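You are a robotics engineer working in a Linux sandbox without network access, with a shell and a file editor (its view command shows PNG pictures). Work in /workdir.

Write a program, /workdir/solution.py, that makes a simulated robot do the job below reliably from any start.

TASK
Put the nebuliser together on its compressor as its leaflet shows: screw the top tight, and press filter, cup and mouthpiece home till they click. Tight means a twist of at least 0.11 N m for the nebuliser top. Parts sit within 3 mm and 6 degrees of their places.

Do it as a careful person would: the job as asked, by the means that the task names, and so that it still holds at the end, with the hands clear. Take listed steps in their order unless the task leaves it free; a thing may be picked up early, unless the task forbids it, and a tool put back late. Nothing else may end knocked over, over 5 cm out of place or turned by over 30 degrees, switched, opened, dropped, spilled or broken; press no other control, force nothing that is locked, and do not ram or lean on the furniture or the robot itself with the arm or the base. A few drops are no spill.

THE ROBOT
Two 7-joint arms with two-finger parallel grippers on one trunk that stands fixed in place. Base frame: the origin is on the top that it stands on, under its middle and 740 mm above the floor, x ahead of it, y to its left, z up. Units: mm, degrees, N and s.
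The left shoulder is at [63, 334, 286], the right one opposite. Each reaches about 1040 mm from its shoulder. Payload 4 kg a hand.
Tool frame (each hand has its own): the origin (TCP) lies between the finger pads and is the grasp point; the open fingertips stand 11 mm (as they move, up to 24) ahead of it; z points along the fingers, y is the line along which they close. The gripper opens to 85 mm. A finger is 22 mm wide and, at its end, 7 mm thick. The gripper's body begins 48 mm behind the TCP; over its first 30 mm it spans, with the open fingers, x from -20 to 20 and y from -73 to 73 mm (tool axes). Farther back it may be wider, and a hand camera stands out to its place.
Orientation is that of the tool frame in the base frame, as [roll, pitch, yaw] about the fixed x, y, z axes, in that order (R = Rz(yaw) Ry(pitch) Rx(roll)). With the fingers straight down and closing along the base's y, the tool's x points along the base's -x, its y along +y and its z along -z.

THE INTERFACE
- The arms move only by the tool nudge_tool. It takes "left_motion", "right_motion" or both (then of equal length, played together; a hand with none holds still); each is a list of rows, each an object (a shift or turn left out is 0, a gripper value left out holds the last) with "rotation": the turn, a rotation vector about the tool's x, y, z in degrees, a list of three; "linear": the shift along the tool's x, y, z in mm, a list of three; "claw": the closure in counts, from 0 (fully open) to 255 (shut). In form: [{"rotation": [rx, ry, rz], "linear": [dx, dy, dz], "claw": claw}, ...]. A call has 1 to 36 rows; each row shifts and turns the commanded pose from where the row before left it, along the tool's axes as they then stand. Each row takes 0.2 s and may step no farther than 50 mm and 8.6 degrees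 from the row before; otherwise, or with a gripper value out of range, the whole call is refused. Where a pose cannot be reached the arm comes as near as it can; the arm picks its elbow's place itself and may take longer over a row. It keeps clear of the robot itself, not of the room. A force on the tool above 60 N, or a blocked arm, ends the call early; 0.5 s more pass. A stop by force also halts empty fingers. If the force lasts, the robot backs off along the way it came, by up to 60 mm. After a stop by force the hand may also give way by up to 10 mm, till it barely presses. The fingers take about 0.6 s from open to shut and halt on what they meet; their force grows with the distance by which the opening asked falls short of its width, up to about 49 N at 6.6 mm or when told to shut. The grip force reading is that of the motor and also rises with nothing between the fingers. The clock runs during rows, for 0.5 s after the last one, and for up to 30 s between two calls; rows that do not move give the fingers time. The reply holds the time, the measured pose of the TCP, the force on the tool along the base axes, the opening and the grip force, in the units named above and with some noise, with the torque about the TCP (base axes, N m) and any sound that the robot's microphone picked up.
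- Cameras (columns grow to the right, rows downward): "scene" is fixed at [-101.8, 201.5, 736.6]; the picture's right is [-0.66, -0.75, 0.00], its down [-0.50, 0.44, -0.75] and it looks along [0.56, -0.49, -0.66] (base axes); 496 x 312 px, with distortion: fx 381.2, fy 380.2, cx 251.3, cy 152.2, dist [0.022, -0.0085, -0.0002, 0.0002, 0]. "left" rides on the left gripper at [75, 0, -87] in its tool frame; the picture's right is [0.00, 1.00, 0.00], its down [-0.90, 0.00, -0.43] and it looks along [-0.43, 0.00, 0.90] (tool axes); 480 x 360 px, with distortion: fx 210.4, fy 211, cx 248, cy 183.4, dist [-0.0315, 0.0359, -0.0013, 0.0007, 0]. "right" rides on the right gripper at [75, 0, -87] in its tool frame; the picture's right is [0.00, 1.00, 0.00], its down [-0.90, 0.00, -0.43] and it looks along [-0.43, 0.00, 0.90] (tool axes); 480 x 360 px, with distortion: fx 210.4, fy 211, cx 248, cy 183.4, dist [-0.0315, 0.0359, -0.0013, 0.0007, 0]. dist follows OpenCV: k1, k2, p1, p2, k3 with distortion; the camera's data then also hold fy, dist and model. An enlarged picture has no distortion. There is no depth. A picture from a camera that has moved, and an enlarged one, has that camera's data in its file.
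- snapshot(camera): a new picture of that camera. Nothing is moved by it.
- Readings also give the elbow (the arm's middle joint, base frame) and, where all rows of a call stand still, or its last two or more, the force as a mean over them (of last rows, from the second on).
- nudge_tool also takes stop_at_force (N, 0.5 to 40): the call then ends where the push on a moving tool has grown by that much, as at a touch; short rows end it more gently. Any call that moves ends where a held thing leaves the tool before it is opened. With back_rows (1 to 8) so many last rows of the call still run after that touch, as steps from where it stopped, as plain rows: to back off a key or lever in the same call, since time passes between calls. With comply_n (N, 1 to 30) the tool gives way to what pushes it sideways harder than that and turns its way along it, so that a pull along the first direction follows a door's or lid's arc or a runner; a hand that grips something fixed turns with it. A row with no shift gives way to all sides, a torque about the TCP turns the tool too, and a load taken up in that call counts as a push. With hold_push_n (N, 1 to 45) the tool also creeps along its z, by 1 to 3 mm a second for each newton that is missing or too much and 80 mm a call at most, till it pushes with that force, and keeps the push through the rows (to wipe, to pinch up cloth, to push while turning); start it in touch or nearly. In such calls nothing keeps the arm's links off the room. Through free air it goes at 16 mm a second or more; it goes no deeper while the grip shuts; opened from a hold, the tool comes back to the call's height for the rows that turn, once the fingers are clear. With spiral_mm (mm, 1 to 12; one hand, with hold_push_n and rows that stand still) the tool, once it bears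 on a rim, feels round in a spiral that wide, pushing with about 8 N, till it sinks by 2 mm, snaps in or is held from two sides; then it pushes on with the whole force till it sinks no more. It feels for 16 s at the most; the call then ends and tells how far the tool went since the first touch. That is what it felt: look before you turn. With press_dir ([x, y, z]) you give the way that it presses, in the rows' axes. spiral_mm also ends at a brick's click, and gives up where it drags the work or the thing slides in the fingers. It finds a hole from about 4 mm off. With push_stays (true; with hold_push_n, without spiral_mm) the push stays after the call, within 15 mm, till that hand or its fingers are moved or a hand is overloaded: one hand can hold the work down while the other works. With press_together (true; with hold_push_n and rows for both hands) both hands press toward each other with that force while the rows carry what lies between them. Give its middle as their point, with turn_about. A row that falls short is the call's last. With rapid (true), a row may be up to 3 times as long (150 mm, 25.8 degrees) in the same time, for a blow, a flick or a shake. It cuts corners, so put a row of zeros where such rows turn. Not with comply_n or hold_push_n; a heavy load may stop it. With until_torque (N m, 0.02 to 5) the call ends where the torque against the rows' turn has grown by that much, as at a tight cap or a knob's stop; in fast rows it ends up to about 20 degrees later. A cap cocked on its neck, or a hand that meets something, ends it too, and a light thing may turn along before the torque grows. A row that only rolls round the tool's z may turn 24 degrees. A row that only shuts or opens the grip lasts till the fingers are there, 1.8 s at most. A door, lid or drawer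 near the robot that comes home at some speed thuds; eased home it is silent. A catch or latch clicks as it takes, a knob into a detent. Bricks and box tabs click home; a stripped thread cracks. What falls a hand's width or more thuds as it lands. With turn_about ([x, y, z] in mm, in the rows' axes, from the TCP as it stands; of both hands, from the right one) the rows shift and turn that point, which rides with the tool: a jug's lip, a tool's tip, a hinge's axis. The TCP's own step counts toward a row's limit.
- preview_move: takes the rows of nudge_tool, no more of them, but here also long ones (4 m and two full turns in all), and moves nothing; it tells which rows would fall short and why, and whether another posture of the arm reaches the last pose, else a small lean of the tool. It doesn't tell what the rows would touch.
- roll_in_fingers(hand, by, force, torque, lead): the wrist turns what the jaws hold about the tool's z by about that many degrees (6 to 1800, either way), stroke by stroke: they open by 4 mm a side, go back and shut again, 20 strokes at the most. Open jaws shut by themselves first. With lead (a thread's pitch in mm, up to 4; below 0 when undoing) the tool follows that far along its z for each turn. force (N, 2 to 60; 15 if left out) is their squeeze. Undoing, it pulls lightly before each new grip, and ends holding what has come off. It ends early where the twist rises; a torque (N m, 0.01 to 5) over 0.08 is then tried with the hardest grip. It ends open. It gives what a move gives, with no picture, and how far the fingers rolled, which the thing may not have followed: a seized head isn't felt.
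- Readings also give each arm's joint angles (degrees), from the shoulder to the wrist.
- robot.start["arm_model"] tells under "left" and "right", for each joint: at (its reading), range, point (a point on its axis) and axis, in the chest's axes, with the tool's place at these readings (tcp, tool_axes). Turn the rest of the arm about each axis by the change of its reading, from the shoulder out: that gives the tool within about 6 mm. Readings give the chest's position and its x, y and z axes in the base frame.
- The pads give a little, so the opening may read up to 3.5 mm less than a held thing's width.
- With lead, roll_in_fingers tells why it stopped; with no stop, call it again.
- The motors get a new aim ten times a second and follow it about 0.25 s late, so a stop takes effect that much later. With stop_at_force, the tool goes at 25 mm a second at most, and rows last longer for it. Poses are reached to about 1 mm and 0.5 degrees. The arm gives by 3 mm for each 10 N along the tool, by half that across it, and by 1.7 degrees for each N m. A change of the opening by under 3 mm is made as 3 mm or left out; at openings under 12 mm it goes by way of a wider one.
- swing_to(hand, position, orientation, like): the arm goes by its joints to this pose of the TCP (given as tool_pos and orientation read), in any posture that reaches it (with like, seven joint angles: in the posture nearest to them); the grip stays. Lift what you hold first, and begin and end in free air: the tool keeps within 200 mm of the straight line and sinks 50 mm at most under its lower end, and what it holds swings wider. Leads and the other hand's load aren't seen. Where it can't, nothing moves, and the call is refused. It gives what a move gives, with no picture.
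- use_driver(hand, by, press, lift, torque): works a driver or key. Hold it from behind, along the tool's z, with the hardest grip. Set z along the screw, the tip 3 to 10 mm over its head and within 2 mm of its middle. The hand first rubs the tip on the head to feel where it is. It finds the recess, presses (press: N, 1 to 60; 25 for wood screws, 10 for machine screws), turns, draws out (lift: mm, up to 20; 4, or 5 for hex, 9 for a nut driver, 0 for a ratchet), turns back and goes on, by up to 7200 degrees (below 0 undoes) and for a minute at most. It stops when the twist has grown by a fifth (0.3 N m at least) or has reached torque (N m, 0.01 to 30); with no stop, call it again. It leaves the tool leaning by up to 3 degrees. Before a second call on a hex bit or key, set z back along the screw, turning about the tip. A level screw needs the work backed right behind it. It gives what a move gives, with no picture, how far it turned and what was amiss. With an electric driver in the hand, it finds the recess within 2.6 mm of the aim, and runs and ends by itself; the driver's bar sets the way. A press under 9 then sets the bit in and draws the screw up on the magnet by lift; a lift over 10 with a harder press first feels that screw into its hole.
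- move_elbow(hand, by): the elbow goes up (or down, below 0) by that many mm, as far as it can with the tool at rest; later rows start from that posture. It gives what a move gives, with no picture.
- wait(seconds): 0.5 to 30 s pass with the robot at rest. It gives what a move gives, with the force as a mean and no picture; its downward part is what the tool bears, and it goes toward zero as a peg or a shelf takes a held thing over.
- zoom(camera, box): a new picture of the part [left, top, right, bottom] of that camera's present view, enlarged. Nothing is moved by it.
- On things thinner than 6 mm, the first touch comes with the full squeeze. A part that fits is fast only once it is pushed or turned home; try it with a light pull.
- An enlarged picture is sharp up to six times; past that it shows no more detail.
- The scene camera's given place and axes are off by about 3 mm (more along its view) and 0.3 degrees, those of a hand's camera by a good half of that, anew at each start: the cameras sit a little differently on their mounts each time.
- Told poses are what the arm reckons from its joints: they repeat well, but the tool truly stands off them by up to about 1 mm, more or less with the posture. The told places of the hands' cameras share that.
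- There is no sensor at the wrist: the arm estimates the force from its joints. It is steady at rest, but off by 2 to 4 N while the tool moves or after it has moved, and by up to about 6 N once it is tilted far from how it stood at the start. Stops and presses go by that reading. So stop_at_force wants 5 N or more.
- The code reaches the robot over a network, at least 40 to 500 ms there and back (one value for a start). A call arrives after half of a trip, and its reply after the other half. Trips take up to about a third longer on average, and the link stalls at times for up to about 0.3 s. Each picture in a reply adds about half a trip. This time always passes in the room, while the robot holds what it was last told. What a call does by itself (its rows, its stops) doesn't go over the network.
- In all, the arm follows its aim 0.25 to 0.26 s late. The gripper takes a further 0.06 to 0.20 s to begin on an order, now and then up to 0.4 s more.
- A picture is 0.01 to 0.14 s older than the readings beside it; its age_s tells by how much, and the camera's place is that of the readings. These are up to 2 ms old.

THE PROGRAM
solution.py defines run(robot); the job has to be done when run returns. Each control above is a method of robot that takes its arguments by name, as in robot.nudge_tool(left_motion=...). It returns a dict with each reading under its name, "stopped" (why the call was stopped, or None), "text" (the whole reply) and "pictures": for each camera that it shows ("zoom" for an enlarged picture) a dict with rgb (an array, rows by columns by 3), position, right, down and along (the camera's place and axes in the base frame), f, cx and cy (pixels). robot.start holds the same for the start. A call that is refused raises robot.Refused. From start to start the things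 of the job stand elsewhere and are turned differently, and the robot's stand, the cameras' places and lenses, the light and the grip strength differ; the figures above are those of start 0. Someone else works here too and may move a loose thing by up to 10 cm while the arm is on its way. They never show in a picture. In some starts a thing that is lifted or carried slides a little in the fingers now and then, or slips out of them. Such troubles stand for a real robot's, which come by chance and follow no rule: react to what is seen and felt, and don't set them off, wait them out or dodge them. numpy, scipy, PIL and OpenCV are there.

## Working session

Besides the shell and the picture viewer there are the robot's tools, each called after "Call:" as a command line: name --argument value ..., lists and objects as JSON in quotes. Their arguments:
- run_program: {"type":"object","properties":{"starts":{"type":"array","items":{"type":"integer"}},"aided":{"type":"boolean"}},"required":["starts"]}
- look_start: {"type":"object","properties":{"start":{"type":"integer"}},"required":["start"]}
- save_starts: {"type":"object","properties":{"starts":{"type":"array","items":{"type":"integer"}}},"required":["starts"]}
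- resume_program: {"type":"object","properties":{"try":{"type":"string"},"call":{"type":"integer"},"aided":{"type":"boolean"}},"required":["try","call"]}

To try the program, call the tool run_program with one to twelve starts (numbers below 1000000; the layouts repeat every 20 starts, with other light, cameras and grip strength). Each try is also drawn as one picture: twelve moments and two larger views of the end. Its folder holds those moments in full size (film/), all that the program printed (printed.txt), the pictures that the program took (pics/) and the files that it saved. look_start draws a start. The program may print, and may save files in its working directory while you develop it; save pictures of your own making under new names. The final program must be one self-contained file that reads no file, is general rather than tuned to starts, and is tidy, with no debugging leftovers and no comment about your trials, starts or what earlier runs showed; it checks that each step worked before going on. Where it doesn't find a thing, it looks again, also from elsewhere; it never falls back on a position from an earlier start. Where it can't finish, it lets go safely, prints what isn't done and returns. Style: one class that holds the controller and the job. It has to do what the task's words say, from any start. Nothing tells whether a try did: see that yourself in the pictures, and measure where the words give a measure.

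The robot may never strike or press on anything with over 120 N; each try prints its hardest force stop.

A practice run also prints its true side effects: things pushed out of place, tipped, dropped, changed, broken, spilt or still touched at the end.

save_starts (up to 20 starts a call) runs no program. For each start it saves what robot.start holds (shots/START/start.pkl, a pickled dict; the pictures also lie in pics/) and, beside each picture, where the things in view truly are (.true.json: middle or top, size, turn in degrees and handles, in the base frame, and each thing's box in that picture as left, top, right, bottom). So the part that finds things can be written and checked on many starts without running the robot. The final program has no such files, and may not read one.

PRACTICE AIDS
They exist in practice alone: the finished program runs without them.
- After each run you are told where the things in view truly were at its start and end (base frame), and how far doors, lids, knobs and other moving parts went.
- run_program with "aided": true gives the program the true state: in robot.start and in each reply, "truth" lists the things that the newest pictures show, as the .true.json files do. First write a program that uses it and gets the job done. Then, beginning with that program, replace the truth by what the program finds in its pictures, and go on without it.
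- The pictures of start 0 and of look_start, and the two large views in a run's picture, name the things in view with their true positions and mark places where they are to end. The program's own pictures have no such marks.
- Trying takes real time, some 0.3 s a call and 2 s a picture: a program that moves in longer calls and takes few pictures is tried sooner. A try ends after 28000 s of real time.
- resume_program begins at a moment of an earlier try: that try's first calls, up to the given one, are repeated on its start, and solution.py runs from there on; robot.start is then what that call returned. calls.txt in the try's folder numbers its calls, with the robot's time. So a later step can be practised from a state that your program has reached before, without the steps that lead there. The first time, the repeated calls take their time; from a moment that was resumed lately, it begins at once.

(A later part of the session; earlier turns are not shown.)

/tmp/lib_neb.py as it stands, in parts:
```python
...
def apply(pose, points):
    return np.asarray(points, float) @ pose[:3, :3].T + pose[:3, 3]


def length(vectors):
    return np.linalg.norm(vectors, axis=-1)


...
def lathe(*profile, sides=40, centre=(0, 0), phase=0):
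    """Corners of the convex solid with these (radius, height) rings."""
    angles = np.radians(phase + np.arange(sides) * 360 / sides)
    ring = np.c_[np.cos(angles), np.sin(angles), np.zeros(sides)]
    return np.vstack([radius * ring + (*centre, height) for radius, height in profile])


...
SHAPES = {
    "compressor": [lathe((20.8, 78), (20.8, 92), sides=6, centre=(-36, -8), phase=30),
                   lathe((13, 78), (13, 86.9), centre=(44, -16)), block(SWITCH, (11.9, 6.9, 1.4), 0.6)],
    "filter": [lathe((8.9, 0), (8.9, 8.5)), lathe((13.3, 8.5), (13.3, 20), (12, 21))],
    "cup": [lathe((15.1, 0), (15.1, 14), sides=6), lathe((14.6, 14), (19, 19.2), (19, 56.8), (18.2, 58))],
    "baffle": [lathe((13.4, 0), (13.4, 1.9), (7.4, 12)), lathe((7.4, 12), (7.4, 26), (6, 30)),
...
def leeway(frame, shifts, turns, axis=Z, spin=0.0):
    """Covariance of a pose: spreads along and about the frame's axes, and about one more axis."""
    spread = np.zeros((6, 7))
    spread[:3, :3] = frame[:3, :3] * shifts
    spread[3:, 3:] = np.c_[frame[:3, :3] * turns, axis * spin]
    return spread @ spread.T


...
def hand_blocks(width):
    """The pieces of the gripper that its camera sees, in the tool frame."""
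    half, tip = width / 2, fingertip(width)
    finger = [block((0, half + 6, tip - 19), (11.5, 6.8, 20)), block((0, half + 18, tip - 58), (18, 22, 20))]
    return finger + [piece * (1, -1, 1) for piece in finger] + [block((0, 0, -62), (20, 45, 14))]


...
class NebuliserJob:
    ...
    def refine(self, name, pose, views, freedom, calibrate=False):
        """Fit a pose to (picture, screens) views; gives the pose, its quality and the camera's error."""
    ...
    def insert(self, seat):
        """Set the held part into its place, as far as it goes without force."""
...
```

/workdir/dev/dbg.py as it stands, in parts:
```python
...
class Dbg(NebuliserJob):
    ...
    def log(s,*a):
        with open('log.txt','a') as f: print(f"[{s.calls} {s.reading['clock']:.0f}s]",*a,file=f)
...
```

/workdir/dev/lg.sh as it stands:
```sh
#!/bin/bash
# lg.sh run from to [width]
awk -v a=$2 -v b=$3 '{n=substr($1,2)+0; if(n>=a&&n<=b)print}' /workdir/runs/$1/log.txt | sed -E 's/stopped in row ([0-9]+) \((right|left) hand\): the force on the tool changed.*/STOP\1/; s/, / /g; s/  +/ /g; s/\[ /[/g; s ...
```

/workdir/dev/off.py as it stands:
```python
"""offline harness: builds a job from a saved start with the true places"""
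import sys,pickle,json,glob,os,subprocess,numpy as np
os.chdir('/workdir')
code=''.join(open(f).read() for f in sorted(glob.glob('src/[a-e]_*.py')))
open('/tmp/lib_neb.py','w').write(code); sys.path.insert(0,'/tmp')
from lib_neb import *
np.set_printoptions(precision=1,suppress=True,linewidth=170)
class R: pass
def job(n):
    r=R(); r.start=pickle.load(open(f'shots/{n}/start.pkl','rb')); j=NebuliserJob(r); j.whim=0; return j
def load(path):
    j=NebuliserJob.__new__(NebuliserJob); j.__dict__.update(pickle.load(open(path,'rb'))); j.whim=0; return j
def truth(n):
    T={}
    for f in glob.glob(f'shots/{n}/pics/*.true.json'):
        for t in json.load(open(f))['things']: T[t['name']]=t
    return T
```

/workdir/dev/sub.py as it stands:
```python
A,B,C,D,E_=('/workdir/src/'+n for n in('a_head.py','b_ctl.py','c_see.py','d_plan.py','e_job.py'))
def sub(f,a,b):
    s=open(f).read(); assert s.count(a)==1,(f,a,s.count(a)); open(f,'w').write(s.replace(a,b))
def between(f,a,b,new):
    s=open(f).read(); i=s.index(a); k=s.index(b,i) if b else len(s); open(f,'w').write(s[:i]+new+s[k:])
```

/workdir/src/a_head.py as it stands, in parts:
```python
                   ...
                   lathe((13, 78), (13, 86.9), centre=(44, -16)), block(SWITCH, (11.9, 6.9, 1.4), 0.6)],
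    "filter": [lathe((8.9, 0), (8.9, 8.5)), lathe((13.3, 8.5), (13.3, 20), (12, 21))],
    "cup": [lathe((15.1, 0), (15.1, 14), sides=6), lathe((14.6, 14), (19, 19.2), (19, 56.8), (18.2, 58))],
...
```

View /workdir/view/a.png

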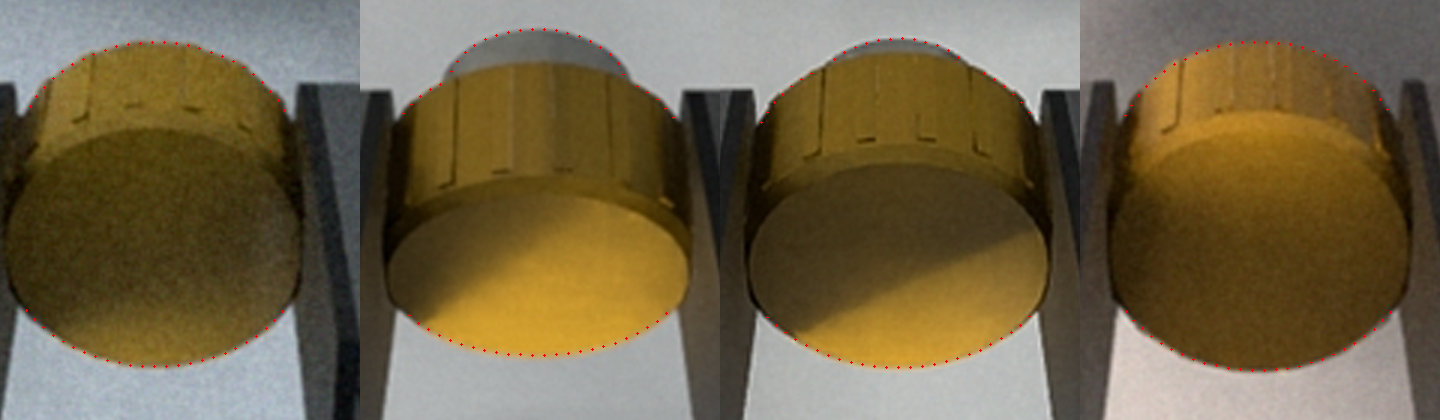

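```bash
cd /workdir && python3 - <<'E'
import sys; sys.path.insert(0,'dev')
from sub import *
sub(A,'[lathe((8.9, 0), (8.9, 8.5)), lathe((13.3, 8.5), (13.3, 20), (12, 21))]','[lathe((8.5, 0), (8.5, 8)), lathe((13.3, 8), (13.3, 20), (12.3, 21))]')
E
cat > dev/fc.py <<'E'
import sys; sys.path.insert(0,'/workdir/dev')
from off import *
from PIL import Image
j=job(0)
def dev(p):
    p=dict(p); p['tone']=cv2.GaussianBlur(np.log(p['rgb']+np.float32(25)),(0,0),1.1); p['grain']=max(float(np.median(length(p['tone'][:,2:]-p['tone'][:,:-2])))/2,0.002); return p
D=[]
for f in sorted(glob.glob('runs/023_start*/hold*.pkl')):
    d=pickle.load(open(f,'rb')); d['pose']=d['tool']@d['hold']
    if d['name']=='cup' and d['width']<40:
        d['pic']=dev(d['pic']); d['s']=[apply(d['tool'],p) for p in hand_blocks(d['width'])]; D.append(d)
D=D[:30:2]
def score(v,show=False):
    H,h,rn,z1,R,z2,rt=v
    SHAPES['cup']=[lathe((H,0),(H,h),sides=6),lathe((rn,h),(R,z1),(R,z2),(rt,58))]
    q=[]
    for d in D:
        p,qq,_=j.refine('cup',d['pose'],[(d['pic'],d['s'])],leeway(d['tool'],(.5,.5,.5),(.3,1,.3),d['pose'][:3,2],10)); q.append(qq)
    if show: print(np.round(q,2).tolist())
    return np.mean(q)
v=np.array([15.1,14,14.6,19.2,19,56.8,18.2]); b=score(v,1); print(b)
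for step in (.5,.2):
  for it in range(2):
    for i in range(7):
        for s in (step,-step):
            u=v.copy(); u[i]+=s; c=score(u)
            if c>b+.001: b,v=c,u; break
  print(v.round(2).tolist(),b)
score(v,1)
E
python3 dev/fc.py; python3 dev/th3.py | head -8
```

```text
[0.86, 0.84, 0.8, 0.81, 0.84, 0.86, 0.89, 0.94, 0.6, 0.92, 0.76, 0.88, 0.86, 0.86, 0.87]
0.8401486447192202
[15.1, 15.0, 14.6, 19.7, 19.0, 56.8, 18.2] 0.8637519930877867
[15.3, 15.0, 14.6, 19.5, 19.2, 57.0, 18.2] 0.8762159700088324
[0.87, 0.84, 0.83, 0.92, 0.91, 0.94, 0.89, 0.91, 0.65, 0.91, 0.92, 0.93, 0.95, 0.85, 0.83]
      start2/hold042.pkl [ 2.8  1.3 -2.6] old [ 3.3  1.5 -3.9]
  filter     slip0 12 median [0.1 0.5 0.1] mad [0.3 0.3 0.8]
      start2/hold042.pkl [ 2.5  1.3 -0.6] old [ 3.3  1.5 -3.9]
      start3/hold039.pkl [3.1 0.6 0.9] old [ 1.4  0.2 -3.8]
  filter     slip1 12 median [0.1 0.5 0.3] mad [0.5 0.4 0.8]
      start2/hold240.pkl [ 3.5  0.5 -1.8] old [ 3.5  0.4 -1.8]
      start2/hold243.pkl [2.3 0.8 0.6] old [2.6 1.3 0.2]
  cup        slip0 32 median [0.5 0.2 0. ] mad [1.2 0.4 0.8]
```

```bash
cd /workdir && dev/lg.sh 023_start1 296 326 130 | sed -E 's/FIT confirm compressor (q[0-9.]+) .*gap ([0-9.]+) (\[[^]]*\]) (\[[^]]*\]).*/   \1 \3 \4/' | grep -v ">>"; for s in 2 3; do awk '/>> screw/{f=1} />> advance mouth/{f=0} f' runs/023_start$s/log.txt | grep nudge | tail -12 | sed -E 's/, / /g; s/ [0-9]+s\]/]/' | awk '{print $1,$(NF-9),$(NF-3),$(NF-1)}' | tr '\n' ';'; echo; done; cat runs/023_start1/printed.txt | tail -5; ls runs/023_start1 | grep -vE "jpg|pkl"
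```

```text
[296] nudge [328.8 -221.0 151.3] [-179.7 0.0 -57.9] F [0.5 0.3 -3.6] Tz 0.04 w 43.5 43.3 
[297] nudge [328.8 -220.9 152.5] [-179.8 0.0 -57.9] F [0.1 0.8 -0.1] Tz 0.03 w 57.6 0.1 
[298] nudge [328.7 -220.8 152.6] [-179.9 0.1 102.0] F [0.2 1.3 0.2] Tz 0.06 w 57.6 0.1 
[299]    q0.85 [-0.1 -0.4 0. ] [0. -0. -0.1]
[300] nudge [328.6 -220.8 152.7] [-179.9 0.1 101.9] F [0.0 1.5 0.3] Tz 0.07 w 44.8 43.6 
[301] nudge [328.7 -220.7 152.7] [-179.9 0.2 101.9] F [-1.1 1.0 5.6] Tz 0.06 w 44.8 43.6 
[302] nudge unti [328.9 -221.1 151.4] [-180.0 0.1 -58.0] F [-1.5 0.5 3.2] Tz 0.19 w 44.8 43.5 
[303]    q0.67 [0.2 0.5 -0. ] [0. -0. 0.1]
[304] nudge [328.8 -221.0 151.4] [-180.0 0.0 -58.0] F [-0.3 -1.7 0.3] Tz 0.18 w 44.8 43.7 
[305] nudge [328.7 -221.2 152.7] [-180.0 0.0 -58.0] F [0.0 0.9 -0.3] Tz 0.1 w 57.6 0.0 
[306] nudge [329.1 -220.5 152.6] [179.9 0.1 101.8] F [0.2 1.2 -0.7] Tz -0.02 w 57.6 0.0 
[307]    q0.85 [-0.3 -0.2 -0. ] [0. -0. -0.1]
[308] nudge [328.7 -220.6 152.8] [180.0 0.1 101.7] F [0.3 0.9 -0.5] Tz 0.01 w 44.8 43.2 
[309] nudge [328.7 -220.6 152.7] [180.0 0.1 101.7] F [-0.7 0.5 4.5] Tz 0.01 w 44.8 43.9 
[310] nudge unti [328.8 -220.6 152.6] [-179.9 0.1 87.2] F [-1.0 -0.8 4.4] Tz -0.03 w 44.8 43.7 
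[311]    q0.87 [-0. -0.2 -0. ] [-0. 0. 0.]
[312] nudge [328.9 -220.6 152.6] [-179.9 0.1 82.0] F [-0.6 0.2 4.9] Tz 0.07 w 44.8 43.4 
[313]    q0.88 [0.2 -0.1 -0. ] [-0. 0. 0.]
[314] nudge [328.9 -220.6 152.5] [180.0 0.1 77.1] F [-0.2 -0.4 4.4] Tz 0.04 w 44.8 43.5 
[315]    q0.90 [-0.2 0.3 0. ] [-0. 0. -0.]
[316] nudge [328.9 -220.6 152.5] [-179.9 0.1 72.0] F [0.4 -0.5 5.1] Tz 0.02 w 44.8 43.8 
[317]    q0.91 [0. -0.1 0. ] [0. 0. -0.]
[318] nudge [329.0 -220.6 152.4] [-180.0 0.1 67.0] F [0.0 -1.1 5.3] Tz 0.02 w 44.8 43.7 
[319]    q0.89 [0. -0.2 0. ] [0. 0. -0.]
[320] nudge [329.0 -220.6 152.4] [180.0 0.1 62.1] F [0.0 -0.4 4.9] Tz 0.2 w 44.8 43.7 
[321]    q0.91 [-0.1 -0. -0. ] [0. 0. 0.]
[322] nudge [329.0 -220.7 152.4] [180.0 0.1 57.2] F [-0.1 -0.2 5.5] Tz 0.23 w 44.8 44.1 
[323]    q0.90 [0.1 -0.1 0. ] [0. 0. -0.]
[324] nudge [329.0 -220.7 152.3] [-180.0 0.1 52.2] F [-0.3 -0.5 5.8] Tz 0.22 w 44.8 43.8 
[325]    q0.90 [-0.1 -0. -0.1] [0. 0. 0.1]
[326] nudge [329.0 -220.7 152.3] [-180.0 0.1 52.3] F [0.8 0.2 0.5] Tz 0.06 w 57.6 0.0 
[364] 104.4] -0.03 44.7;[365] 104.4] -0.03 44.7;[366] -55.8] 0.18 44.7;[368] -55.8] 0.19 44.7;[369] -55.8] 0.18 57.5;[370] 104.1] 0.38 57.5;[372] 104.0] 0.28 44.7;[373] 104.0] 0.3 44.7;[374] 89.0] 0.18 44.7;[376] 84.2] 0.32 44.7;[378] 84.2] 0.29 57.5;[379] 84.2] 0.09 57.5;
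[193] 67.4] 0.03 44.7;[195] 62.1] 0.0 44.7;[197] 57.3] -0.02 44.7;[199] 52.3] 0.02 44.7;[201] 47.5] 0.08 44.7;[203] 42.4] 0.03 44.7;[205] 37.6] 0.22 44.7;[207] 32.3] 0.11 44.7;[209] 27.5] 0.06 44.1;[211] 23.4] 0.66 43.7;[213] 23.4] -0.08 56.7;[214] 22.0] -0.01 56.7;
(top laid down)
(mouthpiece laid down)
(mouthpiece laid down)
[414] mouthpiece: the mouthpiece didn't click home
done: ['filter', 'cup', 'baffle', 'top', 'mouthpiece']
calls.txt
film
film.png
log.txt
pics
printed.txt
solution.py
```

```bash
cd /workdir && dev/lg.sh 023_start3 203 216 130 | sed -E 's/FIT confirm compressor (q[0-9.]+) .*gap ([0-9.]+) (\[[^]]*\]) (\[[^]]*\]).*/   \1 \3 \4/' | grep -v ">>"; for r in 022_start0 022_start8 021_start8; do echo $r; awk '/>> screw/{f=1} />> advance mouth/{f=0} f' runs/$r/log.txt | tail -16 | sed -E 's/, / /g; s/  +/ /g; s/\[ /[/g; s/ [0-9]+s\]/]/; s/FIT confirm compressor (q[0-9.]+) .*gap ([0-9.]+) (\[[^]]*\]) (\[[^]]*\]).*/   \4/; s/nudge.*\] \[[^ ]* [^ ]* ([^ ]*)\] F .*Tz/\1 Tz/' | cut -c1-60 | tr '\n' ';'; echo; done
```

```text
[203] nudge [386.6 -258.9 152.6] [-180.0 0.2 42.4] F [-2.7 -1.2 6.9] Tz 0.03 w 44.7 36.7 
[204]    q0.76 [-0.3 -0.1 0. ] [0. -0. 0.]
[205] nudge [386.6 -258.9 152.6] [180.0 0.2 37.6] F [-1.6 -0.1 7.0] Tz 0.22 w 44.7 36.9 
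[206]    q0.76 [0.4 0.4 0. ] [0. -0. -0.]
[207] nudge [386.6 -258.9 152.6] [180.0 0.2 32.3] F [-0.5 -0.2 4.7] Tz 0.11 w 44.7 37.1 
[208]    q0.75 [-0.2 0. 0.1] [0. -0. 0.]
[209] nudge [386.9 -258.9 152.6] [180.0 0.1 27.5] F [-0.8 2.7 6.2] Tz 0.06 w 44.1 35.2 
[210]    q0.76 [0.2 -0.3 0. ] [0. -0. -0.]
[211] nudge [387.7 -258.4 152.5] [179.8 -0.1 23.4] F [-0.3 1.4 4.6] Tz 0.66 w 43.7 34.0 
[212]    q0.75 [0.2 0.1 0.1] [0. -0. -0.]
[213] nudge [387.6 -258.4 152.4] [179.8 0.0 23.4] F [-0.7 1.4 0.1] Tz -0.08 w 56.7 0.0 
[214] nudge [386.0 -259.1 221.3] [179.8 -0.1 22.0] F [-0.6 1.2 -2.8] Tz -0.01 w 56.7 0.1 
[215] FIT inspect top q0.91 [386.4 -259. 124.8] gap 0.2 [-0. -0.1 0.1] [0. -0. -0.] err [0.5 0. 0.3] tilt 0/0
[216] swing [400.0 -199.7 319.7] [180.0 0.2 0.0] F [0.8 -0.2 -1.4] Tz -0.15 w 56.7 0.0 
022_start0
[265]    [0. -0. 0.1];[266] 83.3 Tz 0.14 w 43.7 48.2 ;[267]    [0. -0. -0.];[268] 78.4 Tz 0.1 w 43.7 48.4 ;[269]    [0. -0. -0.1];[270] 73.3 Tz -0.04 w 43.7 48.4 ;[271]    [0. -0. -0.];[272] 68.3 Tz 0.19 w 43.7 48.4 ;[273]    [0. 0. 0.];[274] 63.6 Tz 0.1 w 43.7 48.6 ;[275]    [0. 0. 0.];[276] 59.2 Tz 0.81 w 43.7 48.7 ;[277]    [0. 0. -0.4];[278] 57.7 Tz 0.01 w 57.0 0.1 ;[279] 57.7 Tz -0.04 w 57.0 0.0 ;[280] FIT inspect top q0.93 [326.8 -79.3 124.7] gap 0.2 [-0.;
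022_start8
[208]    [0. 0. 0.];[209] 66.5 Tz -0.04 w 44.5 37.7 ;[210]    [0. 0. -0.];[211] 61.4 Tz 0.11 w 44.5 37.3 ;[212]    [0. 0. -0.];[213] 56.5 Tz 0.1 w 44.5 37.4 ;[214]    [0. -0. 0.];[215] 51.3 Tz 0.24 w 44.5 37.2 ;[216]    [0. -0. -0.1];[217] 46.3 Tz 0.09 w 44.0 36.4 ;[218]    [0. -0. -0.];[219] 42.4 Tz 0.77 w 43.5 34.8 ;[220]    [0. -0. -0.];[221] 41.0 Tz -0.1 w 56.8 0.0 ;[222] 41.0 Tz -0.05 w 56.8 0.0 ;[223] FIT inspect top q0.91 [433.6 -103.2 124.6] gap 0.1 [-0;
021_start8
```

```bash
cd /workdir && sed -n 210,213p runs/023_start3/calls.txt | cut -c1-150; cat > solution.py <<'E'
def run(robot):
    def show(r): print(r['right_tool_pos'],r['right_orientation'][2],r['right_ft_force'][2],r['right_ft_torque'][2],r['right_width'],r['text'].partition('heard:')[2][:20],r['stopped'])
    for k in range(4): show(robot.nudge_tool(right_motion=[{'rotation':[0,0,2]},{}]))
    show(robot.nudge_tool(right_motion=[{'linear':[0,0,4]},{'linear':[0,0,4]},{}]))
    for k in range(4): show(robot.nudge_tool(right_motion=[{'rotation':[0,0,2]},{}]))
E
```

```text
210 303.6 s zoom
211 305.1 s nudge_tool
212 305.3 s zoom
213 307.1 s nudge_tool
```

Call:
resume_program --try "023_start3" --call 211

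```text
start 3: the program ran to its end; ended at 315 s after 9 calls; force stops 0; side effects: neb top is still touched; picture: runs/024_start3/film.png
truly, at the start (base frame, mm): nebuliser compressor middle [361.0, -233.0, 46.0], turned 122.0 degrees; green baffle middle [225.0, -65.0, 28.0], turned -120.0 degrees; yellow air filter middle [288.0, -394.0, 11.0], turned 111.0 degrees; medicine cup middle [298.0, -83.0, 19.0], turned -51.0 degrees; nebuliser top middle [149.0, -84.0, 23.0], turned -113.0 degrees; white mouthpiece middle [206.0, -319.0, 13.0], turned -20.0 degrees; nebuliser leaflet middle [584.0, -163.0, 133.0], turned -93.0 degrees; yellow pot lid middle [400.0, 57.0, 6.0], turned -65.0 degrees; blue pot lid middle [323.0, 58.0, 6.0], turned -87.0 degrees; teal pot lid middle [469.0, 133.0, 6.0], turned -54.0 degrees; red pot lid middle [398.0, 132.0, 6.0], turned -76.0 degrees; orange pot lid middle [254.0, 59.0, 6.0], turned -109.0 degrees; purple pot lid middle [322.0, 131.0, 6.0], turned -98.0 degrees; green pot lid middle [256.0, 130.0, 6.0], turned -120.0 degrees
truly, at the end (base frame, mm): nebuliser compressor middle [361.0, -233.0, 46.0], turned 122.0 degrees; yellow air filter middle [351.0, -187.0, 89.0], turned 143.0 degrees; medicine cup middle [386.0, -259.0, 107.0], turned 60.0 degrees; nebuliser top middle [386.0, -259.0, 147.0], turned 38.0 degrees; white mouthpiece middle [206.0, -319.0, 13.0], turned -20.0 degrees; nebuliser leaflet middle [584.0, -163.0, 133.0], turned -93.0 degrees; yellow pot lid middle [400.0, 57.0, 6.0], turned -65.0 degrees; blue pot lid middle [323.0, 58.0, 6.0], turned -87.0 degrees; orange pot lid middle [254.0, 59.0, 6.0], turned -109.0 degrees; carousel base middle [358.0, 290.0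, 41.0], turned -90.0 degrees; red pot lid middle [398.0, 132.0, 6.0], turned -76.0 degrees; purple pot lid middle [322.0, 131.0, 6.0], turned -98.0 degrees; teal pot lid middle [469.0, 133.0, 6.0], turned -54.0 degrees; carousel leaflet middle [627.0, 330.0, 133.0], turned -90.0 degrees; green pot lid middle [256.0, 130.0, 6.0], turned -120.0 degrees
[387.4, -258.7, 152.4] 21.8 4.8 0.85 43.7  None
[387.2, -258.8, 152.3] 20.2 4.6 0.95 44.1  None
[387.2, -258.8, 152.1] 17.9 2.1 0.81 44.3  None
[386.8, -259.0, 151.8] 15.6 3.3 0.91 44.3  None
[387.0, -259.0, 151.5] 14.9 22.0 0.62 44.7  None
[387.3, -258.9, 150.9] 13.1 20.6 0.45 44.7  None
[387.4, -258.9, 150.2] 11.0 19.6 0.5 44.7  None
[387.5, -259.1, 149.4] 9.0 17.6 0.54 44.7  None
[387.7, -259.0, 148.9] 6.7 17.4 0.59 44.7  None
```

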